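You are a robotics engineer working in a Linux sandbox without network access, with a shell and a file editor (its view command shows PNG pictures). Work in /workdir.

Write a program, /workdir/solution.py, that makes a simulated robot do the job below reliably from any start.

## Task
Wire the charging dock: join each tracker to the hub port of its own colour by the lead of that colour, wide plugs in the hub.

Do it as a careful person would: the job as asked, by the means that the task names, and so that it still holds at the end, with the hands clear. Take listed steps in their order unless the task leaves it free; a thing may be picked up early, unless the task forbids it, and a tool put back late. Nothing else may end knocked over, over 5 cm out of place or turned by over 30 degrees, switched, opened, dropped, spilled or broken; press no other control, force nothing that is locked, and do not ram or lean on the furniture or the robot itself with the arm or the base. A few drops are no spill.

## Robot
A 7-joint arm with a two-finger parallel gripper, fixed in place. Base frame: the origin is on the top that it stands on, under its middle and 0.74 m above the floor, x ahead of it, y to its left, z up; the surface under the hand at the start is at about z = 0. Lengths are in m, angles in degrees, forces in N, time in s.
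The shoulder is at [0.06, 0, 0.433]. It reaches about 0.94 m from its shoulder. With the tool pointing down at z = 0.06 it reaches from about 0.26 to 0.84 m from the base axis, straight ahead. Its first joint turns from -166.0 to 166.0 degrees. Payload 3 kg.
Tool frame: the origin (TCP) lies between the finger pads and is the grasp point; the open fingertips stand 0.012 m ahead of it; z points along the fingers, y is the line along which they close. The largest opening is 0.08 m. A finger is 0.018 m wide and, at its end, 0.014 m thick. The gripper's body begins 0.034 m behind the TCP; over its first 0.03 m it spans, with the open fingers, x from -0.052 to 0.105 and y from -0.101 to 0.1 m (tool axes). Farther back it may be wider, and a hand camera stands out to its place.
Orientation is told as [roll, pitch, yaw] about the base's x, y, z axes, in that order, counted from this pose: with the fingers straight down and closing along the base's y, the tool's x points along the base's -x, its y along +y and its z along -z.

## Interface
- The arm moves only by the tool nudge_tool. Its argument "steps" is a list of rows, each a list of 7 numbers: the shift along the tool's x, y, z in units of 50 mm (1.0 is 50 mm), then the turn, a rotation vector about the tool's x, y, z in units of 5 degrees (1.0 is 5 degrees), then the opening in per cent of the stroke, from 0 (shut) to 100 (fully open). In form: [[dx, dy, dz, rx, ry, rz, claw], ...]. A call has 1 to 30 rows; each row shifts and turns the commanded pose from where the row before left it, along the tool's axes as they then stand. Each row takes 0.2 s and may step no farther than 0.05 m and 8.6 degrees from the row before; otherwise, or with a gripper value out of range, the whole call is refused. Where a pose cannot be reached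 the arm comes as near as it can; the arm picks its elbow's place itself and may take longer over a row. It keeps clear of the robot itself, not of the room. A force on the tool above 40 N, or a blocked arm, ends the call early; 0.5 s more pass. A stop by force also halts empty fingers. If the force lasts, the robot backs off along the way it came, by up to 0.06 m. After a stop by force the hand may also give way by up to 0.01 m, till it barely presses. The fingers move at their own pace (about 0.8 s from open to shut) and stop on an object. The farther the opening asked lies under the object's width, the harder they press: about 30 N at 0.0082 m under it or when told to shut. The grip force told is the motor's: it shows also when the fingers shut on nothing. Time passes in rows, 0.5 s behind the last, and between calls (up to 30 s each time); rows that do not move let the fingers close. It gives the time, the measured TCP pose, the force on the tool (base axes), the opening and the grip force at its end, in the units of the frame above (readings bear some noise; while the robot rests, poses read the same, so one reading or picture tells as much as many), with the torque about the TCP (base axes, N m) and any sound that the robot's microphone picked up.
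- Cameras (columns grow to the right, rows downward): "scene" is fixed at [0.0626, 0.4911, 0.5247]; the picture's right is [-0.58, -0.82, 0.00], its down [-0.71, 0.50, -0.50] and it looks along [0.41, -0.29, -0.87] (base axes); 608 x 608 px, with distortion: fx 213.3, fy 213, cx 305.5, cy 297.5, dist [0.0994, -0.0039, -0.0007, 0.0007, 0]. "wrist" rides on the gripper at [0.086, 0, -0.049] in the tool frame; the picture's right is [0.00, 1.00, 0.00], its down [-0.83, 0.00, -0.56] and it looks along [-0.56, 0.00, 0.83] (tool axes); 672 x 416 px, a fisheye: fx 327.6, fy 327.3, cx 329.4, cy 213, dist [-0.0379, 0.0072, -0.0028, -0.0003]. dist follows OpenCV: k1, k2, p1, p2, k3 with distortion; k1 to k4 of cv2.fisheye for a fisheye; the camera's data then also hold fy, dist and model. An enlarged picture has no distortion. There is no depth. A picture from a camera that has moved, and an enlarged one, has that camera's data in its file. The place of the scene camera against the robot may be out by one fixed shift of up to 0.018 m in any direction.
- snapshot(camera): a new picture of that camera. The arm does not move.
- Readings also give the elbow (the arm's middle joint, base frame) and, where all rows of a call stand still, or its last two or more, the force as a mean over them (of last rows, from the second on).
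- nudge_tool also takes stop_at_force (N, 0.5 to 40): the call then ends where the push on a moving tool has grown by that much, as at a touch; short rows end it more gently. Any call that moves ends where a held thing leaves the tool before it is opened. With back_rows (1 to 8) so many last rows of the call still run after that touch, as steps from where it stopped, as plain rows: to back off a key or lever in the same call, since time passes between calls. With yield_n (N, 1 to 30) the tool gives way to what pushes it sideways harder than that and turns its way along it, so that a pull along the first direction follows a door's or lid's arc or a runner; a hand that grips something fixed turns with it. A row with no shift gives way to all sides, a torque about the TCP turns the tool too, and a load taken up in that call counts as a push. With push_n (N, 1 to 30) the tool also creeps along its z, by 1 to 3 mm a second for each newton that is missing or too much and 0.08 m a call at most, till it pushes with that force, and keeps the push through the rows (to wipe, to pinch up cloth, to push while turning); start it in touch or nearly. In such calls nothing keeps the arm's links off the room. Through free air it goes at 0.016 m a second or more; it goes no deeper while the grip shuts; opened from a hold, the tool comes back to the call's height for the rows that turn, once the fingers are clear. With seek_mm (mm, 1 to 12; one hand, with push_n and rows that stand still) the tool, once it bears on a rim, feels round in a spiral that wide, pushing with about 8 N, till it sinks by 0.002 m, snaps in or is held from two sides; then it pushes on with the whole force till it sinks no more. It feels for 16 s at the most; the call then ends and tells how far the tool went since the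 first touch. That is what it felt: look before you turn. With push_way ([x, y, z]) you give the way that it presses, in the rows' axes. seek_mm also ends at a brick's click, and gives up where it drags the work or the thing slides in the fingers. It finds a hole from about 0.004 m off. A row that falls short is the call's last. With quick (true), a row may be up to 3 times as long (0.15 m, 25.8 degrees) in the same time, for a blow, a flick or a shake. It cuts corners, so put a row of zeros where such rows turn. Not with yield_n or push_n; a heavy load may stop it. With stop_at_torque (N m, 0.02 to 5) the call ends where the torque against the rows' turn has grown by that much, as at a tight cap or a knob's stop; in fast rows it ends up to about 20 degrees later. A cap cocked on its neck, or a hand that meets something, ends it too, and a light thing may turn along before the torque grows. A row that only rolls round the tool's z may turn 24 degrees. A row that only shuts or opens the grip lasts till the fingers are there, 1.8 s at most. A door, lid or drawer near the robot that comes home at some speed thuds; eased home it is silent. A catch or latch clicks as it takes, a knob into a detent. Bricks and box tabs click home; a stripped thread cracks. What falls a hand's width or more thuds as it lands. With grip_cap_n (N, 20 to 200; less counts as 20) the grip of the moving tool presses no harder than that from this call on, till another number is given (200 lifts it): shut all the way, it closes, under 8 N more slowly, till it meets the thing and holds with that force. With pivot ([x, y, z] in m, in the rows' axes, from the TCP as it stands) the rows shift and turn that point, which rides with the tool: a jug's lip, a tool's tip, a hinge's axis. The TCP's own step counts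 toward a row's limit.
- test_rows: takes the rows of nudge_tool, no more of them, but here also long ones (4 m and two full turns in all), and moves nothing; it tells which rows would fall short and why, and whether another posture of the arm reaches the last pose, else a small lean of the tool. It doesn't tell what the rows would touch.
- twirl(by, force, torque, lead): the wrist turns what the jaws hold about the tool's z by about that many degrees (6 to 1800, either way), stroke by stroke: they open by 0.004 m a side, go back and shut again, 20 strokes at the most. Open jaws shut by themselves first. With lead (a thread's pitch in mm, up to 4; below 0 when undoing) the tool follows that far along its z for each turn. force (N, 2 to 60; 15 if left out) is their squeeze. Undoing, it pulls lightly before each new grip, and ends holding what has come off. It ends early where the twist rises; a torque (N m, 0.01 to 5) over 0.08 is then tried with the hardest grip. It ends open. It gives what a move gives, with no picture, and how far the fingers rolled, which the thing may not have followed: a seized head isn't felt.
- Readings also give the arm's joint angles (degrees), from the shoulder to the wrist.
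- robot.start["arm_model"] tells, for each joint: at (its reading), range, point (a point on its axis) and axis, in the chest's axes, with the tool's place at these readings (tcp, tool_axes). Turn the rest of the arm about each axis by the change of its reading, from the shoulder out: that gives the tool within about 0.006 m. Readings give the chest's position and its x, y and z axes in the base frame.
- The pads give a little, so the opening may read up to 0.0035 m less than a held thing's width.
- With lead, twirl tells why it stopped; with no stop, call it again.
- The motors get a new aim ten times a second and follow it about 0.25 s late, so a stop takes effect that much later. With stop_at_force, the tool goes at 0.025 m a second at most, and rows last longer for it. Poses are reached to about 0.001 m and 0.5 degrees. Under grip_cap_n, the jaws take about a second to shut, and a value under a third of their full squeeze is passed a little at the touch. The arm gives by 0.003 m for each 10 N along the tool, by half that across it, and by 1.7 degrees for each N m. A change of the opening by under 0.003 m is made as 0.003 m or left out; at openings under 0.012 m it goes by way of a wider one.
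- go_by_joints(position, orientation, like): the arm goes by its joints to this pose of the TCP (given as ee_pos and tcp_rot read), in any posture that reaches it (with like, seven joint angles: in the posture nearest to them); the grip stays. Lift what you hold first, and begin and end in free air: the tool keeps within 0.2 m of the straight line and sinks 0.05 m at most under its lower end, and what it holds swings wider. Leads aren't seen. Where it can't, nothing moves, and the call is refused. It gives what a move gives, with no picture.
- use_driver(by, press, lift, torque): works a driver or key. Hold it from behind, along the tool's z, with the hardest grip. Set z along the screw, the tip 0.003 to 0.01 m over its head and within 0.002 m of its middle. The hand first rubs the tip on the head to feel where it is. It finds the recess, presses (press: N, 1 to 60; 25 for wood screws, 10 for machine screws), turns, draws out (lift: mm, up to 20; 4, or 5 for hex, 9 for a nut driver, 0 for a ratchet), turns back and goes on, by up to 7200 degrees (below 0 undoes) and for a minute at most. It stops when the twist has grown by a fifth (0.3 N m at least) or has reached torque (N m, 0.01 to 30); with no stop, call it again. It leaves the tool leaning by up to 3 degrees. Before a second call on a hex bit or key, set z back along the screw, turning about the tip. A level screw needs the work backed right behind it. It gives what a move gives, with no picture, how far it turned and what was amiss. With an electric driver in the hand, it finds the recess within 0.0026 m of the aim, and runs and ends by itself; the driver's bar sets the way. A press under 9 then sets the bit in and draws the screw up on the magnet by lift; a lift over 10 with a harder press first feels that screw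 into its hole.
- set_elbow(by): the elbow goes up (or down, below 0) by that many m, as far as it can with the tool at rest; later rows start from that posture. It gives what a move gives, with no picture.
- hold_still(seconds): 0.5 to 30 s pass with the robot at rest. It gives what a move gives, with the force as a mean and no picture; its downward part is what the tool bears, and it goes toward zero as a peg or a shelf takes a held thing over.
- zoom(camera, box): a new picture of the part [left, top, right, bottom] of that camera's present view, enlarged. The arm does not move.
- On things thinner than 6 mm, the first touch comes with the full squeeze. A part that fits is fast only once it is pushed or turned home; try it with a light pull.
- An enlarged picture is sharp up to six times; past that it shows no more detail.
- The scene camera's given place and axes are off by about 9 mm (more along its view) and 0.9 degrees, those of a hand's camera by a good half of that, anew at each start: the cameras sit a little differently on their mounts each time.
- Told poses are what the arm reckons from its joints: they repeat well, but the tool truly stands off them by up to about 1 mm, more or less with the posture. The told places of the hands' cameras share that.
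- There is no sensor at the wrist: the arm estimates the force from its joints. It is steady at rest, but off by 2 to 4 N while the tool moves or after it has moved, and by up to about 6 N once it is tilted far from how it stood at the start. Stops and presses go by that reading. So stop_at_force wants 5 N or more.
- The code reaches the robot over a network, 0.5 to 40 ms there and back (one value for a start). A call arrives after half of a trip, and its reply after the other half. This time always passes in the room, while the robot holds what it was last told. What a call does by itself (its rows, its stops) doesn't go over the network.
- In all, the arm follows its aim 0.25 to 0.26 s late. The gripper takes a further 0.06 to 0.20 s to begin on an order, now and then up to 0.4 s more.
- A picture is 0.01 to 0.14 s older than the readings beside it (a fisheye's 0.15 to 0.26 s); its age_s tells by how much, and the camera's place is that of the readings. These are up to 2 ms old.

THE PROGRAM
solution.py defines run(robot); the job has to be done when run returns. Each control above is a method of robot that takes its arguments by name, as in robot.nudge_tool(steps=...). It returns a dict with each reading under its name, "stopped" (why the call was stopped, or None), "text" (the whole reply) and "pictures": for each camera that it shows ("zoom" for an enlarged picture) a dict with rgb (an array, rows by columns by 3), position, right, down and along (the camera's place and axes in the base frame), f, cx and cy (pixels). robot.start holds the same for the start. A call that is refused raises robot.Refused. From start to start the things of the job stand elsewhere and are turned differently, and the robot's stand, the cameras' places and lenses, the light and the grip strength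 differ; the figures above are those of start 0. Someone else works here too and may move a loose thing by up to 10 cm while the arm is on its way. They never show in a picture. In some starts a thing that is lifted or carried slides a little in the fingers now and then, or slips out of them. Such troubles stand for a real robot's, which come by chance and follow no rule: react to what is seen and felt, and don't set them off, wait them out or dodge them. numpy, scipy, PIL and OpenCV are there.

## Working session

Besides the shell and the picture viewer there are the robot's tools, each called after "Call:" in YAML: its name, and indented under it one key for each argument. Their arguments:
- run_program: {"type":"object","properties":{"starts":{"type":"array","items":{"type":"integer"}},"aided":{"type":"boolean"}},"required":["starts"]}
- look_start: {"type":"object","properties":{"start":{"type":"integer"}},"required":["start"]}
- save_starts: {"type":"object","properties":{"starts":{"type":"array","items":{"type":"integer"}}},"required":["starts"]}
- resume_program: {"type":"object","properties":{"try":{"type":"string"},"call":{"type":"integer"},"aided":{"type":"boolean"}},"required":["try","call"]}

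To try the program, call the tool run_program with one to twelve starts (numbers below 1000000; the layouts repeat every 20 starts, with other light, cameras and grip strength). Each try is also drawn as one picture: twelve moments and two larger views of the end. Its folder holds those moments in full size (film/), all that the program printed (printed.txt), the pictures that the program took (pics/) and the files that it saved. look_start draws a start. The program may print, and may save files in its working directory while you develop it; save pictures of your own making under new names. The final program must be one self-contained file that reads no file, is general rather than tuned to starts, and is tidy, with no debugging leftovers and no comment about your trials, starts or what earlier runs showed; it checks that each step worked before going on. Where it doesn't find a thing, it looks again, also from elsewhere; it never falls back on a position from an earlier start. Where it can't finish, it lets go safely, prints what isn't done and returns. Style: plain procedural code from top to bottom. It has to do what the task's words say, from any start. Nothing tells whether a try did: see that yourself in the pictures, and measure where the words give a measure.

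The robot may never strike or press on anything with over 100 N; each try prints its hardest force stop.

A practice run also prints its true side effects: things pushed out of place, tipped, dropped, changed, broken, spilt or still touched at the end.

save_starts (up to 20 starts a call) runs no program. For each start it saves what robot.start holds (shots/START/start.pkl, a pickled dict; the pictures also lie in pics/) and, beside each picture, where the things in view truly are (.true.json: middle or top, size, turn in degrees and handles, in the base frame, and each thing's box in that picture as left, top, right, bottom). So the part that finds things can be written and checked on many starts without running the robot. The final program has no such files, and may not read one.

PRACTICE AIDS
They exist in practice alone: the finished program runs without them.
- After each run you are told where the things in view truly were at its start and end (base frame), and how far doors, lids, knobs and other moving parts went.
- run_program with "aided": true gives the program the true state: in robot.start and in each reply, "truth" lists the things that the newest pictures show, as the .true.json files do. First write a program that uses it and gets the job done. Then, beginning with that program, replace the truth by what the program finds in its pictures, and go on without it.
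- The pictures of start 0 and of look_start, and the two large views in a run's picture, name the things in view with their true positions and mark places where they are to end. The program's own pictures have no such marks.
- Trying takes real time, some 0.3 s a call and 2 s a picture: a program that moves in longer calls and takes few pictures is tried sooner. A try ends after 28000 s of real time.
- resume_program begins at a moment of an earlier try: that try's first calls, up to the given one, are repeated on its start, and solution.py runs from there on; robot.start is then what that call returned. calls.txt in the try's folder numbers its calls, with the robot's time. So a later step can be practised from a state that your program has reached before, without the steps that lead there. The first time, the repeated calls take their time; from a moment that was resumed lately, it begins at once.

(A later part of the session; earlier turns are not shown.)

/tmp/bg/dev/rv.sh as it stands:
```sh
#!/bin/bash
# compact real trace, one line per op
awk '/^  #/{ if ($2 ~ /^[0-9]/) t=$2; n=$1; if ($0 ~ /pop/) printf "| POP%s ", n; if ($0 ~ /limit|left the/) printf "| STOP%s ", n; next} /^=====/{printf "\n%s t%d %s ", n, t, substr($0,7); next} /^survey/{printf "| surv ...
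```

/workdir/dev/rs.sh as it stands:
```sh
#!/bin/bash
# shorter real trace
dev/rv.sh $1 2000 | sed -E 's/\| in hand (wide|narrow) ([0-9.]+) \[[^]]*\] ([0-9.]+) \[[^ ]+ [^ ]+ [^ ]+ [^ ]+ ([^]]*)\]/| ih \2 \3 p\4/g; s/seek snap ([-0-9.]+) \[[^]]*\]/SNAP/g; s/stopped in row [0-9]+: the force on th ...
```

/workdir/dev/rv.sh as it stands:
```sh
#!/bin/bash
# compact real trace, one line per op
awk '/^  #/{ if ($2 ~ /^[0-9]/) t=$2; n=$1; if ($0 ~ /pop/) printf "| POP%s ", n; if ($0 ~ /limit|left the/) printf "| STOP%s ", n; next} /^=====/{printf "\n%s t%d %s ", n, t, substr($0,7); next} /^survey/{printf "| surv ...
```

```bash
cd /workdir; cat src/e_bench.py
```

```text
# ---------------------------------------------------------------- keeping track of the bench

def missing(bench, colour):
    return [kind for kind in TIP if (colour, kind) not in bench["seated"]]


def seats(bench, colour):
    return [bench["ports"][colour, kind] for kind in TIP if (colour, kind) in bench["seated"]]


def port_of(plug):
    return plug["colour"], plug["kind"]


def mate_of(port):
    return port[0], "wide" if port[1] == "narrow" else "narrow"


def lost_ports(bench):
    return [port for port in bench["ports"] if port not in bench["seated"] and port not in map(port_of, bench["plugs"])]


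@functools.lru_cache(maxsize=None)
def map_points():
    columns, rows = np.meshgrid(np.arange(MAP_SHAPE[1]), np.arange(MAP_SHAPE[0]))
    return np.stack([MAP_CORNER[0] + columns * MAP_CELL, MAP_CORNER[1] + rows * MAP_CELL, 0 * rows + 0.003], -1)


def plainly_seen(view, evidence, point, margin):
    """Whether a place on the bench lies in the picture with that much room round it, and not behind the hand."""
    pixels = project(view, point + margin * box_corners((-1, 1), (0, 1), (0,)))
    ahead = project(view, point + margin * WAY)
    return in_picture(view, np.vstack([pixels, ahead])).all() and sample(evidence["clear"], pixels).min() > 0.5


def update_plugs(bench, view, evidence, colour):
    """Merge what a picture shows of a colour's loose plugs with what was known of them."""
    kinds = missing(bench, colour)
    fresh = [plug for plug in find_plugs(view, evidence, colour, seats(bench, colour))
             if plainly_seen(view, evidence, plug["pose"][:3], 0.012) and abs(plug["pose"][0]) < 0.40 and plug["pose"][1] < 0.29]
    older = [plug for plug in bench["plugs"] if plug["colour"] == colour and not plainly_seen(view, evidence, plug["pose"][:3], 0.02)]
    for plug in older:
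        plug["score"] = min(plug["score"], 0.7)
    kept = []
    for plug in sorted(fresh + older, key=lambda p: -p["score"]):
        if len(kept) < len(kinds) and all(np.linalg.norm(plug["pose"][:2] - other["pose"][:2]) > 0.011 for other in kept):
            kept.append(plug)
    kept.sort(key=lambda p: -p["wideness"])
    if len(kept) == 1 and kept[0]["wideness"] < 0:
        kinds = kinds[-1:]
    for plug, kind in zip(kept, kinds):
        plug["kind"] = kind
    bench["plugs"] = [plug for plug in bench["plugs"] if plug["colour"] != colour] + kept


def look_down(arm, bench, x, y, height, size):
    """Take a picture from straight above a place and enter the leads and plugs in it: (view, evidence)."""
    camera_to(arm, np.array([x, y, height]), WAY, np.clip(np.degrees(np.arctan2(y + 0.01, height)), 22, 32))
    view = look(arm, size, (330, 170))
    evidence = bench_evidence(view)
    pixels = project(view, map_points())
    seen = in_picture(view, pixels) & (sample(evidence["clear"], pixels) > 0.9)
    for colour in COLOURS:
        bench["map"][colour][seen] = sample(evidence["cords"][colour], pixels[seen]) > 0.55
        if missing(bench, colour):
            update_plugs(bench, view, evidence, colour)
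    return view, evidence


def along_the_dock(arm, bench, count):
    """Places spread along the row of ports, the nearer end first."""
    places = np.linspace(min(bench["ports"].values()) + 0.03, max(bench["ports"].values()), count)
    return places if arm["pos"][0] < places.mean() else places[::-1]


def survey(arm, bench, closely=False):
    """Look over the whole bench in front of the dock."""
    bench["plugs"] = []
    if not closely:
        for x in along_the_dock(arm, bench, 3):
            look_down(arm, bench, x, 0.14, 0.27, 330)
    else:
        for y in (0.06, 0.17):
            for x in along_the_dock(arm, bench, 4):
                look_down(arm, bench, 1.15 * x, y, 0.21, 320)
    print("survey", [(p["colour"][0] + p["kind"][0], round(p["score"], 2), *(p["pose"][:2] * 1000).round().astype(int).tolist(), round((np.degrees(p["pose"][3]) + 270) % 360 - 180)) for p in bench["plugs"]])  #dbg


def inspect(arm, bench, plug):
    """Look at a plug from right above: (plug, view, evidence), or None where it isn't there any more."""
    for _ in range(3):
        place = plug["pose"][:3]
        x, y, _ = place - 0.025 * heading(plug["pose"][3])
        view, evidence = look_down(arm, bench, x, np.clip(y, 0.075, 0.19), 0.21, 330)
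        near = [other for other in bench["plugs"]
                if other["colour"] == plug["colour"] and plainly_seen(view, evidence, other["pose"][:3], 0.012)]
        if not near:
            return None
        plug = min(near, key=lambda other: np.linalg.norm(other["pose"][:3] - place) + 0.03 * (other["kind"] != plug["kind"]))
        if np.linalg.norm(plug["pose"][:3] - place) < 0.025:
            break
    return plug, view, evidence


def guess_plug(arm, bench, port):
    """Follow the cord of a plug that doesn't show from its other end, and take the plug to lie where the cord is lost to view.

    Gives (plug, view, evidence), or None where the other end isn't known either."""
    ends = [plug["pose"] for plug in bench["plugs"] if port_of(plug) == mate_of(port)]
    if mate_of(port) in bench["seated"]:
        ends = [home_pose(bench, mate_of(port))]
    if not ends:
        return None
    end = ends[0]
    middle = np.mean(np.r_[map_points()[bench["map"][port[0]] > 0, 0], end[0]])
    x, y, _ = (np.clip(middle, end[0] - 0.1, end[0] + 0.1), 0.12, 0) + 0.025 * heading(2.0 * bench["tries"][port])
    view, evidence = look_down(arm, bench, x, y, 0.27, 400)
    places, directions, _ = follow_cord(view, evidence, port[0], end, lying, CORD_LENGTH, gap=0.15)
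    pose = np.r_[places[-1, :2] - COLLAR_END * heading(directions[-1])[:2], LYING_Z, directions[-1], 0]
    return {"colour": port[0], "kind": port[1], "pose": pose, "score": 0.0, "on edge": False, "wideness": 0.0,
            "hidden cord": min(CORD_LENGTH - CORD_STEP * len(places), 0.08)}, view, evidence


def home_pose(bench, port):
    return np.array([bench["ports"][port], SEATED_Y, PORT_Z, WAY_YAW, 0])


def judge_seat(view, evidence, bench, port):
    """Enter whether a picture from above shows this plug in its port, and whether it stands proud or askew. Gives its pose."""
    home, fits = home_pose(bench, port), []
    for turn in (0, -0.2, 0.2):
        score, pose = fit_plug([(view, evidence[port[0]])], plug_outline(*BODY[port[1]]), home + (-SEATED_Y * turn, 0, 0, turn, 0),
                               level_play(0.0007, 0.003, 0.04), (0.0012, 0.0006))
        fits.append((score - abs(turn) / 2, pose))
    score, pose = max(fits, key=lambda fit: fit[0])
    askew = pose[3] - WAY_YAW
    print("seat", *port, round(score, 2), ((pose - home) * 1000).round(1))  #dbg
    bench["seated"].discard(port)
    bench["proud"].discard(port)
    if score > 0.45 and abs(pose[0] + pose[1] * askew - home[0]) < 0.003 and pose[1] < TIP[port[1]] + 0.001:
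        bench["seated"].add(port)
        bench["plugs"] = [plug for plug in bench["plugs"] if port_of(plug) != port]
        if pose[1] > bench["limits"][port] or abs(askew) > 0.12 + 0.06 * bench["reseated"][port]:
            bench["proud"].add(port)
    return pose


def look_at_seat(arm, bench, port):
    return judge_seat(*look_down(arm, bench, bench["ports"][port], 0.06, 0.21, 380), bench, port)


def confirm_seat(arm, bench, port):
    """Look at a plug that was just pushed, and note how far out it may show from now on. It isn't home before it has snapped."""
    bench["seated"].add(port)
    if arm["snapped"]:
        bench["limits"][port] = SEATED_Y + 0.003
    pose = look_at_seat(arm, bench, port)
    if port not in bench["proud"]:
        bench["limits"][port] = np.clip(pose[1], SEATED_Y - 0.0008, SEATED_Y + 0.0005) + 0.0025


def check_seats(arm, bench):
    """Look at every plug that should be seated, and once more from right above at those that don't seem to be."""
    ports, places = sorted(bench["seated"]), along_the_dock(arm, bench, 3)
    for x in places:
        near = [port for port in ports if places[np.abs(places - bench["ports"][port]).argmin()] == x]
        if near:
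            view, evidence = look_down(arm, bench, x, 0.035, 0.22, 380)
            for port in near:
                judge_seat(view, evidence, bench, port)
    for port in ports:
        if port not in bench["seated"] - bench["proud"]:
            look_at_seat(arm, bench, port)
    arm["popped"] = False


# ---------------------------------------------------------------- choosing the next plug

def covering(bench, colour, place):
    """How much the lead of that colour, once plugged in, would be in the way of taking a plug at this place."""
    a, b = bench["ports"][colour, "wide"], bench["ports"][colour, "narrow"]
    share = np.linspace(0, 1, 60)
    bow = np.c_[a + (b - a) * np.interp(share, (0, 0.14, 0.4, 0.6, 0.86, 1), (0, 0.02, 0.35, 0.65, 0.98, 1)),
                np.interp(share, (0, 0.4, 0.5, 0.6, 1), (0, 0.14, 0.155, 0.14, 0))]
    x, y = place[:2]
    beneath = np.exp(-(min(abs(x - a), abs(x - b)) / 0.035) ** 2) * np.interp(y, (0.05, 0.09), (1.5, 0))
    return np.exp(-(np.linalg.norm(bow - (x, y), axis=1).min() / 0.02) ** 2) + beneath


def in_bight(bench, colour, place):
    """Whether a place lies between the two strands of a lead whose ends are both loose."""
    corners = [(plug["pose"][:3] - back * heading(plug["pose"][3]))[:2]
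               for plug in bench["plugs"] if plug["colour"] == colour for back in (0, CORD_LENGTH / 2)]
    return len(corners) == 4 and cv2.pointPolygonTest(cv2.convexHull(np.float32(corners)), tuple(map(float, place[:2])), False) > 0


def overlap(bench, plug, colour):
    """1 where the lead of that colour lies over this plug's cord close behind it, -1 where it passes beneath, else 0.

    The upper cord shows in a gap of the lower one."""
    middle = (plug["pose"][:2] - 0.04 * heading(plug["pose"][3])[:2] - MAP_CORNER) / MAP_CELL
    own, other = (cv2.getRectSubPix(bench["map"][name], (141, 141), middle.round().tolist()) for name in (plug["colour"], colour))
    own_gaps, other_gaps = (cv2.morphologyEx(part, cv2.MORPH_BLACKHAT, cv2.getStructuringElement(cv2.MORPH_ELLIPSE, (25, 25)))
                            for part in (own, other))
    cells = (other * own_gaps - own * other_gaps)[25:-25, 25:-25].sum()
    return np.sign(cells) * (abs(cells) > 5)


def first_end_price(bench, plug):
    """The trouble of beginning a lead with this plug: its mate should not come to lie under the port, nor far across it.

    A narrow mate near the dock is easily rolled onto its edge by a cord that is led across it."""
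    price = 3 * (plug["on edge"] and bench["tries"][port_of(plug)] > 0)
    for mate in bench["plugs"]:
        if port_of(mate) == mate_of(port_of(plug)):
            port, side = bench["ports"][port_of(plug)], np.sign(mate["pose"][0] - plug["pose"][0])
            gap, span = side * (mate["pose"][0] - port), side * (bench["ports"][port_of(mate)] - port)
            price += 2 * np.exp(-(gap / 0.045) ** 2) + (gap < 0) * (1.5 * (span > 0) - 6 * gap) + np.interp(gap, (-0.16, -0.11), (5, 0))
            price += (mate["kind"] == "narrow" and gap < -0.03) * np.interp(mate["pose"][1], (0.08, 0.12), (3, 0))
    near = np.linalg.norm(map_points()[::2, ::2] - plug["pose"][:3], axis=-1) < 0.018
    return price + sum(layer[::2, ::2][near].sum() for name, layer in bench["map"].items() if name != plug["colour"]) / 40


def next_plug(bench):
    """Lead by lead from the hub outward, since finished leads crowd the bench before the hub.

    A plug that was just moved comes first. One that gives trouble waits, and so does a lead that another one lies on."""
    left = [plug for plug in bench["plugs"] if bench["tries"][port_of(plug)] < MOST_TRIES]
    pinned = {lower for upper, lower in bench["overlaps"] if not seats(bench, upper)}

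    def rank(plug):
        colour, tries = plug["colour"], bench["tries"][port_of(plug)]
        return (port_of(plug) != bench["moved"], tries // 5 + (tries > 0 and plug["score"] < 0.5),
                -len(seats(bench, colour)), colour in pinned, abs(bench["middles"][colour]), first_end_price(bench, plug))

    return min(left, key=rank, default=None)


def in_the_way(bench, plug):
    """A plug to lay aside before this one is plugged in: one that its lead would snare, or one that lies under its port."""
    colour, port = plug["colour"], bench["ports"][port_of(plug)]
    others = [other for other in bench["plugs"] if bench["tries"][port_of(other)] < 2]
    snared = [other for other in others
              if other["colour"] != colour and in_bight(bench, colour, other["pose"]) and overlap(bench, other, colour) < 0]
    beneath = [other for other in others if port_of(other) != port_of(plug) and abs(other["pose"][0] - port) < 0.042
               and other["pose"][1] < (0.085 if other["colour"] == colour else 0.045 * (plug["kind"] == "wide"))]
    return next(iter(snared + beneath), None)
```

```bash
cd /workdir; ls runs/025_start161; grep -n "#26[0-9]" runs/025_start161/trace.txt | head; wc -l runs/025_start161/trace.txt; dev/rs.sh runs/025_start161 170 | tail -120
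```

```text
calls.txt
film.png
log.pkl
printed.txt
solution.py
trace.txt
341:  #260 421.2 [0.405, 0.351, 0.0895] [3.1, 6.9, 90.3] F [0.3, 0.1, -1.6] w 0.0047 42.0 [42, 34, 3, 130, -11, 24, -35]  
342:  #261 zoom {'camera': 'wrist', 'box': [230, 190, 430, 390]}
344:  #262 423.4 [0.4025, 0.3221, 0.0283] [4.6, 27.3, 93.8] F [0.1, 0.1, 0.1] w 0.0047 41.6 [53, 46, -6, 118, -18, 41, -28]  
345:  #263 432.2 [0.4014, 0.3089, 0.032] [3.7, 27.4, 93.5] F [1.0, 1.0, 0.2] w 0.0 29.8 [53, 44, -6, 121, -20, 39, -27]  stopped in row 3: the held thing left the tool; the commanded pose is now the measured one
347:  #264 433.5 [0.4009, 0.3025, 0.0318] [3.6, 28.8, 93.4] F [-0.1, 7.4, 0.3] w 0.0 29.9 [54, 44, -7, 121, -20, 40, -26]  
349:  #265 434.2 [0.4008, 0.3024, 0.0321] [3.6, 28.9, 93.3] F [1.6, 4.2, -0.6] w 0.0 30.3 [54, 44, -7, 121, -20, 40, -26]  
351:  #266 436.5 [0.402, 0.3515, 0.0901] [4.4, 27.4, 93.6] F [1.1, 0.1, -0.4] w 0.0 29.8 [53, 38, -3, 118, -17, 49, -28]  
352:  #267 437.4 [0.402, 0.3514, 0.0899] [4.4, 27.4, 93.6] F [1.1, 0.4, -0.5] w 0.012 0.3 [53, 38, -3, 118, -17, 49, -28]  
353:  #268 439.1 [0.4025, 0.3533, 0.0902] [4.2, 27.3, 93.6] F [0.8, 0.4, -0.1] w 0.026 0.0 [53, 38, -3, 118, -18, 49, -28]  
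354:  #269 440.6 [0.5659, 0.3664, 0.1418] [0.2, 22.0, 90.1] F [1.1, 1.2, -0.8] w 0.026 0.1 [45, 45, -6, 96, -15, 56, -40] thud 
947 runs/025_start161/trace.txt

#22 t30 green narrow 0.96 [-72. 84.1] 15 -0.5 | grip body at 0 tilt 25 open 18 price 0.05 | ih 0.92 0.91 p-2.4 | press True True 0.0115 [3.0, 11.4, -4.9] | s 0.79 -1.9 -1
#37 t53 green wide 0.97 [-17.3 98.2] 54 0.28 | grip body at 0 tilt 14 open 22 price 0.00 | ih 0.87 0.89 p1.4 | press False True 0.015 [0.6, 22.2, -5.2] | short 4.1 | pres
#56 t81 yellow narrow 0.87 [51.7 81.2] 7 -0.39 | grip body at 0 tilt 14 open 18 price 0.00 | ih 0.87 0.86 p-6.7 | press False True 0.0115 [5.0, 16.7, -3.7] | short 2.1 | 
#76 t110 yellow wide 0.92 [122.7 69.6] -65 0.34 | grip body at 0 tilt 14 roll 8 open 22 price 0.24 | ih 0.71 0.9 p-58.5 | seek 1.9 [0.0007, -0.0041, 0.0031] | press False
#97 t155 blue narrow 0.72 [-131. 70.3] -12 True -0.29 | grip rolling at 0 tilt 9 roll -16 open 13 price 0.85 | take failed 11.0 0.0 
#106 t170 blue wide 0.95 [-135.9 80.8] -1 0.48 | grip body at 0 tilt 14 open 22 price 0.00 | ih 0.87 0.86 p-44. | press True True 0.015 [2.8, 15.5, -3.0] | s 0.77 -1. 5.8
#124 t197 blue narrow 0.95 [-168.1 111.6] -70 -0.49 | grip body at 0 tilt 14 open 18 price 0.13 | ih 0.86 0.84 p0.4 | press True True 0.0115 [-0.9, 13.8, -0.8] | s 0.66 -
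#139 t221 red narrow 0.88 [173. 60.3] -7 -0.33 | grip collar at -24 tilt 7 turn -8 open 15 run-in -1 out [5. 41.] price 0.78 | ih 0.43 0.59 p-231.9 | ih 0.92 0.92 p18.9 |
#156 t246 red wide 0.96 [229.1 50.5] 15 0.33 | grip collar at -23 tilt 7 open 12 run-in -2 price 0.50 | ih 0.91 0.92 p-5.7 | press True True 0.004 [-1.3, 25.4, -2.2] | s 
#173 t273 white wide 0.81 [-218.1 53.2] -3 0.27 | grip collar at -23 tilt 7 open 12 run-in -2 price 1.48 | STOP#180 | survey 
#190 t301 white narrow 0.82 [-277.1 56.4] -9 -0.3 | grip collar at -23 tilt 7 open 12 run-in -2 price 0.68 | ih 0.76 0.79 p-181.7 | ih 0.92 0.96 p-141.2 | press True True
#207 t326 white wide 0.0 [-99. 63.8] 42 0.0 | grip cord at -19 tilt 7 open 12 out [-40. 44.] price 3.73 | arch 0.76 [-4. 0. 15.] | put down [-50. 100.] 34 
#222 t354 white wide 0.96 [-56.2 108.3] 76 0.36 | grip collar at -23 tilt 7 open 22 run-in 24 price 3.10 | take failed 0.5 0.0147 
#231 t370 white wide 0.94 [-64.5 103.9] 70 0.49 | grip any at 10 tilt 7 roll -4 open 22 price 3.56 | put down [-35. 100.] 34 
#242 t388 white wide 0.95 [-36. 88.4] 71 0.34 | grip any at 0 tilt 7 roll -8 open 22 price 3.49 | put down [-50. 100.] 34 
#253 t407 white wide 0.87 [-47.4 90.9] 66 0.41 | grip collar at -23 tilt 7 roll -3 open 12 run-in -2 price 3.45 | ih 0.75 1.06 p-318.2 | STOP#263 | seek -2.8 [-0.0013, -0
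```

```bash
cd /workdir; cat src/d_plugs.py
```

```text
# ---------------------------------------------------------------- seeing plugs

def plug_frames(poses):
    """For poses (x, y, z, yaw, pitch) of a plug's body: its axes toward the tip, to the side and up, as rows."""
    cy, sy, cp, sp = np.cos(poses[..., 3]), np.sin(poses[..., 3]), np.cos(poses[..., 4]), np.sin(poses[..., 4])
    return np.stack([np.stack(row, -1) for row in ((cp * cy, cp * sy, sp), (-sy, cy, 0 * cy), (-sp * cy, -sp * sy, cp))], -2)


@functools.lru_cache(maxsize=None)
def plug_outline(width, thickness, pinch=0.0):
    """Points on the outline of a plug's body and collar, for each side that it is seen from, and their normals.

    Pinch is how much of the body's rear half the pads hide on either side."""
    half, top = width / 2, thickness / 2 - 0.0008
    points = np.zeros((3, 3, 32, 3))
    for ahead, aside in itertools.product((-1, 0, 1), repeat=2):
        marks = []
        for side in (-1, 1):
            level = -top if side == aside else top
            marks += [(a, side * (half - pinch * (a < 0.002)), level) for a in np.linspace(-0.011, 0.011, 7)]
            marks += [(a, side * (0.0034 + (a - SHOULDER) / 9), 0) for a in (-0.016, -0.018, -0.020)]
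            marks += [(SHOULDER, side * (half - b), -top if ahead < 0 else top) for b in (0.0014, 0.0018, 0.0022)]
            marks += [(-SHOULDER, side * b * half, 0.0005 if ahead > 0 else top) for b in (0.15, 0.4, 0.6)]
        points[ahead + 1, aside + 1] = marks
    normals = [normal for side in (-1, 1) for normal in [(0, side, 0)] * 10 + [(-1, 0, 0)] * 3 + [(1, 0, 0)] * 3]
    return points, np.array(normals, float)


def plug_scores(view, evidence, outline, poses, gap, either_way=False):
    """How well the picture shows a plug at each pose, up to 1, by probes that gap inside and outside its outline."""
    frames = plug_frames(poses)
    toward = np.einsum("nij,nj->ni", frames, unit(view["centre"] - poses[:, :3]))
    facing = (toward[:, :2] > 0.1).astype(int) - (toward[:, :2] < -0.1) + 1
    points, normals = outline[0][facing[:, 0], facing[:, 1]], outline[1]
    probes = np.concatenate([points - normals * gap, points + normals * gap], 1)
    inner, outer = np.split(sample(evidence, project(view, probes @ frames + poses[:, None, :3])), 2, 1)
    contrast = np.abs(inner - outer) if either_way else inner - outer
    return np.tanh(1.5 * np.maximum(contrast, -0.2)).mean(1) / np.tanh(1.5)


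def softened(view, evidence, point, blur):
    """The part of the evidence round a point, blurred by that length, with the view that belongs to it."""
    scale = view["focal"] / ((point - view["centre"]) @ view["axes"][:, 2])
    shrink = max(1.0, blur * scale / 2)
    half = int(0.04 * scale / shrink)
    corner = project(view, point) - half * shrink
    part = cv2.warpAffine(evidence, np.c_[np.eye(2) * shrink, corner], (2 * half, 2 * half),
                          flags=cv2.INTER_LINEAR | cv2.WARP_INVERSE_MAP, borderMode=cv2.BORDER_REPLICATE)
    part_view = dict(view, focal=view["focal"] / shrink, cx=(view["cx"] - corner[0]) / shrink, cy=(view["cy"] - corner[1]) / shrink)
    return part_view, cv2.GaussianBlur(part, (0, 0), max(0.3, blur * scale / shrink))


def level_play(x, y, yaw):
    """The likely changes of a plug's pose that keep it level, as rows."""
    return np.array([[x, 0, 0, 0, 0], [0, y, 0, 0, 0], [0, 0, 0, yaw, 0]])


def fit_plug(sights, outline, first, play, gaps, stiffness=0.0, either_way=False):
    """The best pose that the rows of play lead to from the first one, by random search in a shrinking cloud: (score, pose).

    A sight is a view with its evidence."""
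    random = np.random.default_rng(0)
    middle, spread, pose = np.zeros(len(play)), np.eye(len(play)), first
    for gap in gaps:
        soft = [softened(*sight, pose[:3], 0.5 * gap) for sight in sights]
        for _ in range(2):
            shares = random.multivariate_normal(middle, spread, 50 * len(play), method="eigh")
            scores = np.mean([plug_scores(*sight, outline, first + shares @ play, gap, either_way) for sight in soft], 0)
            best = shares[np.argsort(stiffness * (shares ** 2).sum(1) - scores)[:len(shares) // 10]]
            middle, spread = best.mean(0), 0.3 * spread + np.cov(best.T)
        pose = first + middle @ play
    return float(np.mean([plug_scores(*sight, outline, pose[None], 0.0008, either_way) for sight in sights])), pose


def lead_evidence(view, distance):
    """For each colour a picture that is 0 on the bench and about 1 on a lead of that colour at that distance."""
    scale = view["focal"] / distance
    image = cv2.GaussianBlur(balanced(view["rgb"]), (0, 0), 0.7)
    hue, strength = hue_and_strength(image)
    strength = np.maximum(strength - 0.08, 0)
    near = np.ones((int(0.0015 * scale) | 1,) * 2, np.uint8)
    coloured = strength / np.maximum(cv2.dilate(strength, near), 0.25)
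    evidence = {name: coloured * near_hue(hue, name) for name in HUES}
    light = np.log(image.min(2) + 8)
    size = max(8, int(len(light) / scale / 0.002))
    small, taken = (cv2.resize(a, (size, size), interpolation=cv2.INTER_AREA) for a in (light, coloured))
    bench = np.maximum(cv2.morphologyEx(small + 9 * (taken > 0.1).astype(np.float32), cv2.MORPH_OPEN, np.ones((13, 13), np.uint8)),
                       cv2.medianBlur((small * 40).astype(np.uint8), 21) / np.float32(40))
    above = np.maximum(light - cv2.resize(bench, light.shape[::-1]) - 0.03, 0) * (strength < 0.1)
    evidence["white"] = above / np.maximum(cv2.dilate(above, near), 0.13)
    evidence["light"] = light / 0.2
    return evidence


def white_cords(light, coloured, scale):
    """A picture that is about 1 on thin bright lines with darker, colourless bench on both sides."""
    shrink = min(1.0, 1 / (0.0006 * scale))
    small, taken = (cv2.resize(a, None, fx=shrink, fy=shrink, interpolation=cv2.INTER_AREA) for a in (light, coloured))
    taken = 5 * np.clip(taken * 6 - 1, 0, 1)
    y, x = np.mgrid[-14:15, -14:15] / (scale * shrink)
    ridge = np.zeros_like(small)
    for angle in np.arange(10) * np.pi / 10:
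        along, across = x * np.cos(angle) + y * np.sin(angle), y * np.cos(angle) - x * np.sin(angle)
        strips = [np.exp(-(along / 0.003) ** 2 - ((across - offset) / 0.0006) ** 2) for offset in (0, -0.0034, 0.0034)]
        middle, left, right = (cv2.filter2D(small + sign * taken, -1, strip / strip.sum()) for strip, sign in zip(strips, (-1, 1, 1)))
        ridge = np.maximum(ridge, middle - np.maximum(left, right))
    return np.minimum(cv2.resize(ridge, light.shape[::-1]) / 0.675, 1)


def hide(view, image, corners):
    """Blank the part of a picture that a convex body with these corners covers."""
    pixels = np.clip(project(view, np.asarray(corners)), -8000, 8000).astype(np.int32)
    cv2.fillConvexPoly(image, cv2.convexHull(pixels), 0)


def box_corners(xs, ys, zs):
    return np.array(list(itertools.product(xs, ys, zs)), float)


def bench_evidence(view):
    """The evidence of a picture from above. Its layer clear is 0 where the dock or the hand hides the bench.

    Under cords it has a layer for each colour that leaves out the bench's pale patches, and with them the white plugs."""
    evidence = lead_evidence(view, view["centre"][2])
    clear = np.ones_like(evidence["light"])
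    hide(view, clear, box_corners((-0.30, 0.30), (-0.2, 0.0005), (0, HUB_TOP)))
    hide(view, clear, box_corners((-0.05, 0.011), (-0.11, 0.11), (-0.03, 0.013)) @ view["tool_axes"].T + view["tool"])
    cords = {name: evidence[name] * clear for name in HUES}
    cords["white"] = clear * white_cords(evidence["light"], np.max([evidence[name] for name in HUES], 0), view["focal"] / view["centre"][2])
    return dict(evidence, clear=clear, cords=cords)


def find_plugs(view, evidence, colour, seats):
    """The loose plugs that the evidence of one colour shows; seats are the places of this colour's seated plugs.

    A pale patch of the bench may pass for a white plug, but has no cord."""
    loose = evidence[colour] * evidence["clear"]
    for x in seats:
        hide(view, loose, box_corners((x - 0.009, x + 0.009), (0, 0.032), (0.030, 0.038)))
    scale = view["focal"] / view["centre"][2]
    solid = (cv2.GaussianBlur(loose, (0, 0), 0.0006 * scale) > 0.5).astype(np.uint8)
    depth = cv2.distanceTransform(solid, cv2.DIST_L2, 3) / scale
    turns, shifts = (g.ravel() for g in np.meshgrid(np.radians(np.arange(0, 360, 10)), np.arange(-3, 4) * 0.003))
    thinner = 0.0004 + 1.2 / scale if colour == "white" else -0.0004
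    found = []
    for _ in range(10 if colour == "white" else 4):
        row, column = np.unravel_index(depth.argmax(), depth.shape)
        if depth[row, column] < 0.0034:
            break
        cv2.circle(depth, (int(column), int(row)), int(0.016 * scale), 0, -1)
        point = on_level(view, [column, row], 0.007)
        poses = np.c_[point[:2] + shifts[:, None] * np.c_[np.cos(turns), np.sin(turns)], 0 * turns + LYING_Z, turns, 0 * turns]
        soft = softened(view, loose, point, 0.001)
        fits = {}
        for shape, (width, thickness) in BODY.items():
            outline = plug_outline(round(width - thinner, 4), thickness)
            scores = plug_scores(*soft, outline, poses, 0.002)
            fits[shape] = (0.0, None)
            if scores.max() > 0.4:
                fits[shape] = fit_plug([(view, loose)], outline, poses[scores.argmax()], level_play(0.0015, 0.0015, 0.08), (0.0012, 0.0006))
        shape = max(fits, key=lambda name: fits[name][0])
        score, pose = fits[shape]
        if score > 0.4 and (colour != "white" or score > 0.68 or follow_cord(view, evidence, colour, pose, lying, 0.03)[2].sum() > 3):
            found.append({"colour": colour, "score": score, "pose": pose, "on edge": shape == "on edge",
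                          "wideness": fits["wide"][0] - fits["narrow"][0]})
    return found


def hanging(places):
    """The places, each at the height at which a cord from a seated plug would pass it."""
    return np.concatenate([places[..., :2], np.interp(places[..., 1:2], (0.045, 0.09, 0.16), (PORT_Z, 0.025, 0.005))], -1)


def lying(places):
    return np.concatenate([places[..., :2], np.full_like(places[..., :1], 0.004)], -1)


def cord_layer(view, evidence, colour, without):
    """The evidence of one colour's cord, blanked along these places."""
    layer = evidence["cords"][colour].copy()
    for place in without:
        hide(view, layer, place + box_corners((-0.0035, 0.0035), (-0.0035, 0.0035), (0,)))
    return layer


def follow_cord(view, evidence, colour, pose, level, length, without=(), gap=0.04):
    """Trace the cord of a plug at this pose, up to a longer gap than that: its places, its directions, and where it is seen."""
    soft = cv2.GaussianBlur(cord_layer(view, evidence, colour, without), (0, 0), 0.001 * view["focal"] / view["centre"][2])
    rear = pose[:3] + COLLAR_END * heading(pose[3])
    start = on_level(view, project(view, rear), level(rear)[2])
    bends = np.linspace(-0.24, 0.24, 7)
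    paths, scores = np.array([[[start[0], start[1], pose[3] + np.pi, 1.0]]]), np.zeros(1)
    for _ in range(int(length / CORD_STEP)):
        angles = (paths[:, -1, 2:3] + bends).ravel()
        places = np.repeat(paths[:, -1, :2], len(bends), 0) + CORD_STEP * np.c_[np.cos(angles), np.sin(angles)]
        pixels = project(view, level(places))
        in_view = in_picture(view, pixels) & (sample(evidence["clear"], pixels) > 0.5)
        seen = sample(soft, pixels) * in_view
        totals = (scores[:, None] - 3 * bends ** 2).ravel() + np.where(in_view, np.minimum(1.5 * seen, 0.8), 0.4 * (places[:, 1] > 0.01))
        order = np.argsort(-totals)
        unlike = np.unique(np.round(np.c_[places / 0.0015, angles / 0.08])[order], axis=0, return_index=True)[1]
        kept = order[np.sort(unlike)[:400]]
        paths, scores = np.concatenate([paths[kept // len(bends)], np.c_[places, angles, seen][kept, None]], 1), totals[kept]
    shown = np.flatnonzero(paths[0, :, 3] > 0.45)
    path = paths[0, :shown[np.argmax(np.diff(shown, append=np.inf) > gap / CORD_STEP)] + 1]
    return level(path[:, :2]), path[:, 2], path[:, 3] > 0.45
```

```bash
cd /workdir; sed -n 354,520p runs/025_start161/trace.txt | cut -c1-170
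```

```text
  #269 440.6 [0.5659, 0.3664, 0.1418] [0.2, 22.0, 90.1] F [1.1, 1.2, -0.8] w 0.026 0.1 [45, 45, -6, 96, -15, 56, -40] thud 
  #270 zoom {'camera': 'wrist', 'box': [140, 0, 520, 380]}
seat red narrow 0.61 [ 0.1 -0.8  0.  11.2  0. ]
seat yellow narrow 0.65 [-0.1  1.3  0.  11.4  0. ]
  #271 443.6 [0.3537, 0.3664, 0.1417] [0.0, 22.0, 90.1] F [1.6, 0.9, -0.3] w 0.026 0.0 [57, 27, -3, 128, -16, 44, -22]  
  #272 zoom {'camera': 'wrist', 'box': [140, 0, 520, 380]}
seat blue narrow 0.65 [  1.6   0.1   0.  -45.7   0. ]
seat blue wide 0.81 [-0.1  0.   0.   6.3  0. ]
seat green wide 0.93 [  0.9  -0.4   0.  -22.8   0. ]
seat red wide 0.73 [ 0.6 -0.4  0.   3.6  0. ]
seat yellow wide 0.82 [  1.4   0.3   0.  -41.4   0. ]
  #273 446.9 [0.1427, 0.3671, 0.1421] [0.1, 22.1, 90.1] F [0.8, 0.5, 0.7] w 0.026 0.1 [69, 18, 9, 144, -12, 40, -2]  
  #274 zoom {'camera': 'wrist', 'box': [140, 0, 520, 380]}
seat green narrow 0.73 [  0.   -0.6   0.  -56.7   0. ]
seat white narrow 0.79 [ 0.6 -1.   0.  -5.1  0. ]
  #275 449.6 [0.1441, 0.4618, 0.1854] [0.2, 29.0, 89.7] F [0.9, 0.6, 0.5] w 0.026 0.1 [72, 26, 9, 121, -9, 63, -2]  
  #276 zoom {'camera': 'wrist', 'box': [165, 5, 495, 335]}
  #277 453.1 [0.3541, 0.4626, 0.1857] [-0.3, 29.3, 90.0] F [1.8, -0.5, 0.0] w 0.026 0.0 [60, 34, 2, 105, -16, 67, -19]  
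  #278 zoom {'camera': 'wrist', 'box': [165, 5, 495, 335]}
  #279 456.2 [0.5646, 0.4605, 0.1849] [0.3, 28.9, 89.7] F [0.5, 0.5, -1.3] w 0.026 0.1 [50, 56, -4, 67, -16, 79, -36]  
  #280 zoom {'camera': 'wrist', 'box': [165, 5, 495, 335]}
survey [('ww', 0.7, 49, 154, 91)]
  #281 459.1 [0.399, 0.4706, 0.1226] [0.0, 32.1, 89.9] F [1.6, 0.6, 0.6] w 0.026 0.1 [60, 48, -2, 93, -16, 68, -21]  
  #282 zoom {'camera': 'wrist', 'box': [165, 5, 495, 335]}
  #283 462.2 [0.5658, 0.3658, 0.1426] [-0.3, 21.9, 90.1] F [0.4, 0.6, -0.9] w 0.026 0.1 [44, 44, -4, 96, -17, 55, -38]  
  #284 zoom {'camera': 'wrist', 'box': [140, 0, 520, 380]}
seat red narrow 0.66 [ 0.4 -1.2  0.  15.9  0. ]
seat yellow narrow 0.65 [-0.   0.4  0.  10.4  0. ]
  #285 466.3 [0.3557, 0.3672, 0.1421] [-0.1, 22.1, 89.6] F [0.3, 0.4, -0.8] w 0.026 0.1 [55, 27, -1, 128, -18, 45, -21]  
  #286 zoom {'camera': 'wrist', 'box': [140, 0, 520, 380]}
seat blue narrow 0.65 [  2.   -0.9   0.  -42.5   0. ]
seat blue wide 0.81 [ 0.1 -1.6  0.  13.5  0. ]
seat green wide 0.94 [  1.2  -1.6   0.  -27.3   0. ]
seat red wide 0.76 [ 0.9 -1.7  0.  -1.9  0. ]
seat yellow wide 0.81 [  1.4  -0.9   0.  -47.9   0. ]
  #287 469.7 [0.1428, 0.3666, 0.1425] [0.1, 21.8, 89.9] F [0.5, -0.6, 0.6] w 0.026 0.1 [66, 18, 11, 144, -12, 40, -1]  
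  #288 zoom {'camera': 'wrist', 'box': [140, 0, 520, 380]}
seat green narrow 0.75 [  0.5  -0.7   0.  -56.2   0. ]
seat white narrow 0.8 [  0.5  -0.8   0.  -24.    0. ]
  #289 472.2 [0.1433, 0.4626, 0.1856] [0.1, 29.2, 89.9] F [0.1, -1.2, 0.1] w 0.026 0.1 [71, 26, 11, 120, -10, 63, -2]  
  #290 zoom {'camera': 'wrist', 'box': [165, 5, 495, 335]}
  #291 475.2 [0.3547, 0.4626, 0.1847] [0.0, 29.2, 90.0] F [0.5, 0.6, -0.7] w 0.026 0.1 [60, 35, 2, 105, -15, 67, -19]  
  #292 zoom {'camera': 'wrist', 'box': [165, 5, 495, 335]}
  #293 479.2 [0.5648, 0.4624, 0.1851] [0.0, 29.2, 90.0] F [1.3, 0.6, 1.3] w 0.026 0.0 [49, 56, -2, 67, -17, 80, -36]  
  #294 zoom {'camera': 'wrist', 'box': [165, 5, 495, 335]}
survey [('ww', 0.67, 48, 154, 91)]
  #295 482.4 [0.3979, 0.4713, 0.1229] [-0.1, 31.5, 89.8] F [0.3, 0.3, -1.2] w 0.026 0.0 [59, 47, 0, 94, -17, 68, -21]  
  #296 zoom {'camera': 'wrist', 'box': [165, 5, 495, 335]}
  #297 485.7 [0.5665, 0.3661, 0.1422] [0.0, 22.0, 90.0] F [0.8, 0.3, 0.2] w 0.026 0.1 [42, 44, -3, 96, -18, 56, -38]  
  #298 zoom {'camera': 'wrist', 'box': [140, 0, 520, 380]}
seat red narrow 0.59 [-0.6 -0.9  0.  17.5  0. ]
seat yellow narrow 0.61 [-0.4 -0.3  0.   7.7  0. ]
  #299 489.1 [0.3543, 0.3679, 0.1421] [0.0, 22.0, 90.1] F [1.4, 0.2, -1.8] w 0.026 0.1 [54, 27, 1, 128, -19, 45, -20]  
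  #300 zoom {'camera': 'wrist', 'box': [140, 0, 520, 380]}
seat blue narrow 0.66 [  1.2  -0.3   0.  -52.7   0. ]
seat blue wide 0.83 [-0.7 -0.8  0.   8.3  0. ]
seat green wide 0.93 [  0.4  -1.1   0.  -27.4   0. ]
seat red wide 0.76 [ 0.1 -1.1  0.  -4.5  0. ]
seat yellow wide 0.8 [  0.6  -0.3   0.  -46.5   0. ]
  #301 493.3 [0.1439, 0.3674, 0.1415] [0.0, 22.1, 90.0] F [0.8, -0.1, 0.4] w 0.026 0.0 [67, 18, 10, 144, -12, 40, -2]  
  #302 zoom {'camera': 'wrist', 'box': [140, 0, 520, 380]}
seat green narrow 0.76 [  0.7  -1.1   0.  -59.1   0. ]
seat white narrow 0.81 [ 1.2 -1.5  0.  -9.2  0. ]
  #303 496.0 [0.1444, 0.462, 0.1852] [-0.1, 29.1, 89.7] F [0.6, -0.1, -0.1] w 0.026 0.0 [69, 26, 12, 121, -11, 63, -1]  
  #304 zoom {'camera': 'wrist', 'box': [165, 5, 495, 335]}
  #305 498.9 [0.3552, 0.4613, 0.1846] [0.2, 29.1, 89.8] F [1.0, 0.7, -0.5] w 0.026 0.1 [58, 35, 3, 105, -16, 67, -18]  
  #306 zoom {'camera': 'wrist', 'box': [165, 5, 495, 335]}
  #307 502.0 [0.5656, 0.4614, 0.1847] [0.2, 29.1, 89.8] F [1.0, 0.1, -0.4] w 0.026 0.1 [48, 56, -1, 67, -18, 80, -35]  
  #308 zoom {'camera': 'wrist', 'box': [165, 5, 495, 335]}
survey [('ww', 0.66, 48, 153, 91)]
  #309 504.9 [0.3987, 0.4696, 0.1221] [-0.1, 31.9, 89.8] F [0.5, 2.1, -0.6] w 0.026 0.1 [58, 47, 1, 94, -18, 68, -20]  
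  #310 zoom {'camera': 'wrist', 'box': [165, 5, 495, 335]}
  #311 508.8 [0.5645, 0.3673, 0.1424] [0.1, 22.1, 90.1] F [1.2, 0.2, 0.2] w 0.026 0.1 [42, 44, -2, 96, -18, 56, -37]  
  #312 zoom {'camera': 'wrist', 'box': [140, 0, 520, 380]}
seat red narrow 0.61 [-0.3 -2.8  0.  17.4  0. ]
seat yellow narrow 0.61 [-0.6  0.2  0.  11.5  0. ]
  #313 512.5 [0.3554, 0.3665, 0.1413] [-0.1, 22.0, 90.0] F [0.4, -0.2, 0.2] w 0.026 0.1 [53, 27, 1, 128, -19, 45, -20]  
  #314 zoom {'camera': 'wrist', 'box': [140, 0, 520, 380]}
seat blue narrow 0.65 [  2.3  -1.    0.  -42.3   0. ]
seat blue wide 0.81 [ 0.5 -1.3  0.   8.1  0. ]
seat green wide 0.9 [  1.4  -1.5   0.  -25.6   0. ]
seat red wide 0.75 [ 1.2 -1.8  0.  -1.4  0. ]
seat yellow wide 0.82 [  1.8  -0.9   0.  -49.    0. ]
  #315 515.9 [0.1433, 0.3663, 0.1422] [-0.1, 22.0, 90.0] F [1.3, 0.8, -0.8] w 0.026 0.0 [64, 18, 13, 144, -14, 40, 0]  
  #316 zoom {'camera': 'wrist', 'box': [140, 0, 520, 380]}
seat green narrow 0.76 [  0.6  -0.9   0.  -60.5   0. ]
seat white narrow 0.8 [ 1.1 -1.4  0.  -9.4  0. ]
  #317 518.6 [0.1437, 0.4626, 0.1847] [0.1, 28.8, 90.1] F [0.7, 1.3, -0.3] w 0.026 0.0 [68, 26, 13, 121, -11, 63, -1]  
  #318 zoom {'camera': 'wrist', 'box': [165, 5, 495, 335]}
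  #319 522.1 [0.3539, 0.4614, 0.185] [0.2, 29.3, 89.7] F [0.3, -0.1, -0.2] w 0.026 0.0 [57, 35, 5, 105, -17, 68, -17]  
  #320 zoom {'camera': 'wrist', 'box': [165, 5, 495, 335]}
  #321 525.3 [0.5656, 0.4609, 0.1857] [-0.2, 29.1, 89.8] F [1.6, 0.4, 1.4] w 0.026 0.0 [47, 56, 1, 67, -20, 80, -35]  
  #322 zoom {'camera': 'wrist', 'box': [165, 5, 495, 335]}
survey [('ww', 0.68, 50, 153, 91)]
  #323 528.9 [0.401, 0.4708, 0.123] [-0.1, 31.9, 89.8] F [1.0, 0.2, 0.9] w 0.026 0.1 [56, 48, 3, 93, -19, 69, -20]  
  #324 zoom {'camera': 'wrist', 'box': [165, 5, 495, 335]}
  #325 532.3 [0.5662, 0.3664, 0.1415] [-0.1, 22.1, 89.8] F [0.8, 0.6, 0.1] w 0.026 0.1 [40, 44, 0, 95, -20, 56, -36]  
  #326 zoom {'camera': 'wrist', 'box': [140, 0, 520, 380]}
seat red narrow 0.62 [-0.3 -0.2  0.  20.4  0. ]
seat yellow narrow 0.61 [-0.6  1.1  0.  11.3  0. ]
  #327 535.2 [0.3539, 0.3665, 0.1427] [0.1, 21.6, 90.1] F [1.5, -0.2, 0.6] w 0.026 0.0 [50, 26, 4, 128, -20, 45, -19]  
  #328 zoom {'camera': 'wrist', 'box': [140, 0, 520, 380]}
seat blue narrow 0.65 [  0.9  -0.2   0.  -46.1   0. ]
seat blue wide 0.84 [-0.8  0.2  0.   6.1  0. ]
seat green wide 0.91 [  0.4  -0.2   0.  -26.5   0. ]
seat red wide 0.73 [ 0.1 -0.4  0.   4.8  0. ]
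seat yellow wide 0.81 [  0.7   0.5   0.  -50.3   0. ]
  #329 538.8 [0.1433, 0.3669, 0.1424] [0.1, 22.3, 90.0] F [1.7, 0.2, 0.0] w 0.026 0.0 [62, 19, 15, 144, -15, 41, 0]  
  #330 zoom {'camera': 'wrist', 'box': [140, 0, 520, 380]}
seat green narrow 0.73 [  0.4  -1.5   0.  -58.2   0. ]
seat white narrow 0.78 [ 0.9 -1.5  0.  -1.8  0. ]
  #331 541.5 [0.143, 0.4617, 0.1846] [0.0, 29.0, 89.9] F [0.8, -0.4, -0.6] w 0.026 0.0 [67, 26, 15, 121, -12, 63, 0]  
  #332 zoom {'camera': 'wrist', 'box': [165, 5, 495, 335]}
  #333 545.1 [0.3537, 0.4621, 0.1848] [0.0, 29.0, 89.9] F [0.3, -1.0, 1.1] w 0.026 0.1 [55, 35, 7, 105, -19, 68, -17]  
  #334 zoom {'camera': 'wrist', 'box': [165, 5, 495, 335]}
  #335 548.1 [0.5663, 0.4599, 0.1852] [0.1, 29.0, 89.9] F [0.0, 0.8, 0.8] w 0.026 0.1 [47, 56, 1, 67, -20, 80, -35]  
  #336 zoom {'camera': 'wrist', 'box': [165, 5, 495, 335]}
survey [('ww', 0.65, 48, 154, 91)]
  #337 551.0 [0.3988, 0.4703, 0.123] [-0.2, 32.0, 89.8] F [1.6, 1.5, 0.8] w 0.026 0.1 [55, 48, 4, 93, -20, 69, -18]  
  #338 zoom {'camera': 'wrist', 'box': [165, 5, 495, 335]}
  #339 554.1 [0.5655, 0.3666, 0.1413] [-0.1, 22.0, 89.6] F [0.1, 0.7, 0.7] w 0.026 0.0 [40, 44, 0, 96, -20, 56, -36]  
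  #340 zoom {'camera': 'wrist', 'box': [140, 0, 520, 380]}
seat red narrow 0.64 [ 0.1 -0.9  0.  15.4  0. ]
seat yellow narrow 0.62 [-0.1  0.3  0.   9.7  0. ]
  #341 557.8 [0.3554, 0.3657, 0.1423] [0.1, 22.1, 90.1] F [-0.3, 0.7, 0.6] w 0.026 0.0 [49, 27, 5, 128, -22, 46, -18]  
  #342 zoom {'camera': 'wrist', 'box': [140, 0, 520, 380]}
seat blue narrow 0.66 [  1.5  -0.6   0.  -49.7   0. ]
seat blue wide 0.81 [-0.3 -0.9  0.   7.4  0. ]
seat green wide 0.9 [  0.7  -1.1   0.  -27.9   0. ]
seat red wide 0.75 [ 0.4 -1.2  0.  -0.6  0. ]
seat yellow wide 0.79 [  1.1  -0.3   0.  -46.9   0. ]
  #343 561.1 [0.1436, 0.3668, 0.1427] [0.0, 22.1, 90.0] F [2.9, 0.6, -0.2] w 0.026 0.1 [62, 19, 15, 144, -15, 40, 0]  
  #344 zoom {'camera': 'wrist', 'box': [140, 0, 520, 380]}
seat green narrow 0.76 [  0.2  -1.    0.  -61.5   0. ]
seat white narrow 0.84 [  0.7  -1.4   0.  -10.5   0. ]
  #345 563.8 [0.1435, 0.4618, 0.1855] [0.1, 29.0, 90.0] F [0.3, 0.5, 0.3] w 0.026 0.0 [65, 26, 17, 121, -13, 64, 0]  
  #346 zoom {'camera': 'wrist', 'box': [165, 5, 495, 335]}
  #347 566.4 [0.3551, 0.4613, 0.1853] [0.2, 29.0, 90.0] F [0.6, -0.8, 0.5] w 0.026 0.0 [53, 35, 9, 105, -20, 68, -16]  
  #348 zoom {'camera': 'wrist', 'box': [165, 5, 495, 335]}
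  #349 569.6 [0.5652, 0.4609, 0.1853] [0.2, 29.0, 90.0] F [0.8, 1.2, 0.3] w 0.026 0.0 [46, 56, 2, 67, -21, 80, -34]  
  #350 zoom {'camera': 'wrist', 'box': [165, 5, 495, 335]}
survey [('ww', 0.68, 48, 154, 91)]
  #351 572.5 [0.3988, 0.4715, 0.1221] [-0.4, 32.0, 89.7] F [0.3, -0.8, 0.9] w 0.026 0.0 [54, 48, 6, 93, -22, 70, -18]  
  #352 zoom {'camera': 'wrist', 'box': [165, 5, 495, 335]}
  #353 576.2 [0.5641, 0.3672, 0.1418] [0.0, 22.0, 89.9] F [0.2, -0.4, -0.1] w 0.026 0.0 [38, 44, 3, 96, -22, 57, -35]  
  #354 zoom {'camera': 'wrist', 'box': [140, 0, 520, 380]}
seat red narrow 0.64 [-1.4 -0.2  0.  17.2  0. ]
seat yellow narrow 0.62 [-1.6  1.3  0.   8.5  0. ]
  #355 579.4 [0.3539, 0.3671, 0.1424] [0.0, 22.0, 89.9] F [1.0, 0.6, -0.5] w 0.026 0.1 [47, 27, 7, 128, -22, 46, -17]  
  #356 zoom {'camera': 'wrist', 'box': [140, 0, 520, 380]}
seat blue narrow 0.66 [  0.9  -0.5   0.  -47.2   0. ]
seat blue wide 0.83 [-0.9 -0.8  0.  11.2  0. ]
seat green wide 0.91 [  0.2  -0.9   0.  -24.8   0. ]
seat red wide 0.75 [-0.1 -1.1  0.  -1.2  0. ]
seat yellow wide 0.85 [  0.6  -0.3   0.  -40.3   0. ]
  #357 582.4 [0.143, 0.3675, 0.1421] [0.0, 22.0, 89.8] F [1.4, 0.0, 0.4] w 0.026 0.0 [58, 19, 18, 144, -17, 41, 2]  
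  #358 zoom {'camera': 'wrist', 'box': [140, 0, 520, 380]}
seat green narrow 0.74 [  0.2  -1.2   0.  -56.5   0. ]
seat white narrow 0.81 [ 0.8 -1.5  0.  -7.8  0. ]
  #359 585.8 [0.1434, 0.4612, 0.1847] [0.3, 28.8, 89.9] F [-0.6, -0.2, 0.2] w 0.026 0.1 [63, 27, 18, 121, -13, 63, 1]  
  #360 zoom {'camera': 'wrist', 'box': [165, 5, 495, 335]}
  #361 588.8 [0.355, 0.4617, 0.1856] [-0.2, 29.2, 90.1] F [1.1, -0.1, 0.5] w 0.026 0.2 [53, 35, 10, 105, -21, 68, -16]  
  #362 zoom {'camera': 'wrist', 'box': [165, 5, 495, 335]}
  #363 591.9 [0.5653, 0.4611, 0.1848] [0.2, 29.2, 89.7] F [-0.3, 0.0, -0.6] w 0.026 0.1 [45, 56, 4, 66, -23, 81, -33]  
  #364 zoom {'camera': 'wrist', 'box': [165, 5, 495, 335]}
survey [('ww', 0.66, 48, 154, 91)]
  #365 594.9 [0.3987, 0.4709, 0.1227] [-0.2, 32.1, 89.8] F [0.3, 0.5, -0.9] w 0.026 0.2 [54, 48, 6, 93, -22, 70, -18]  
```

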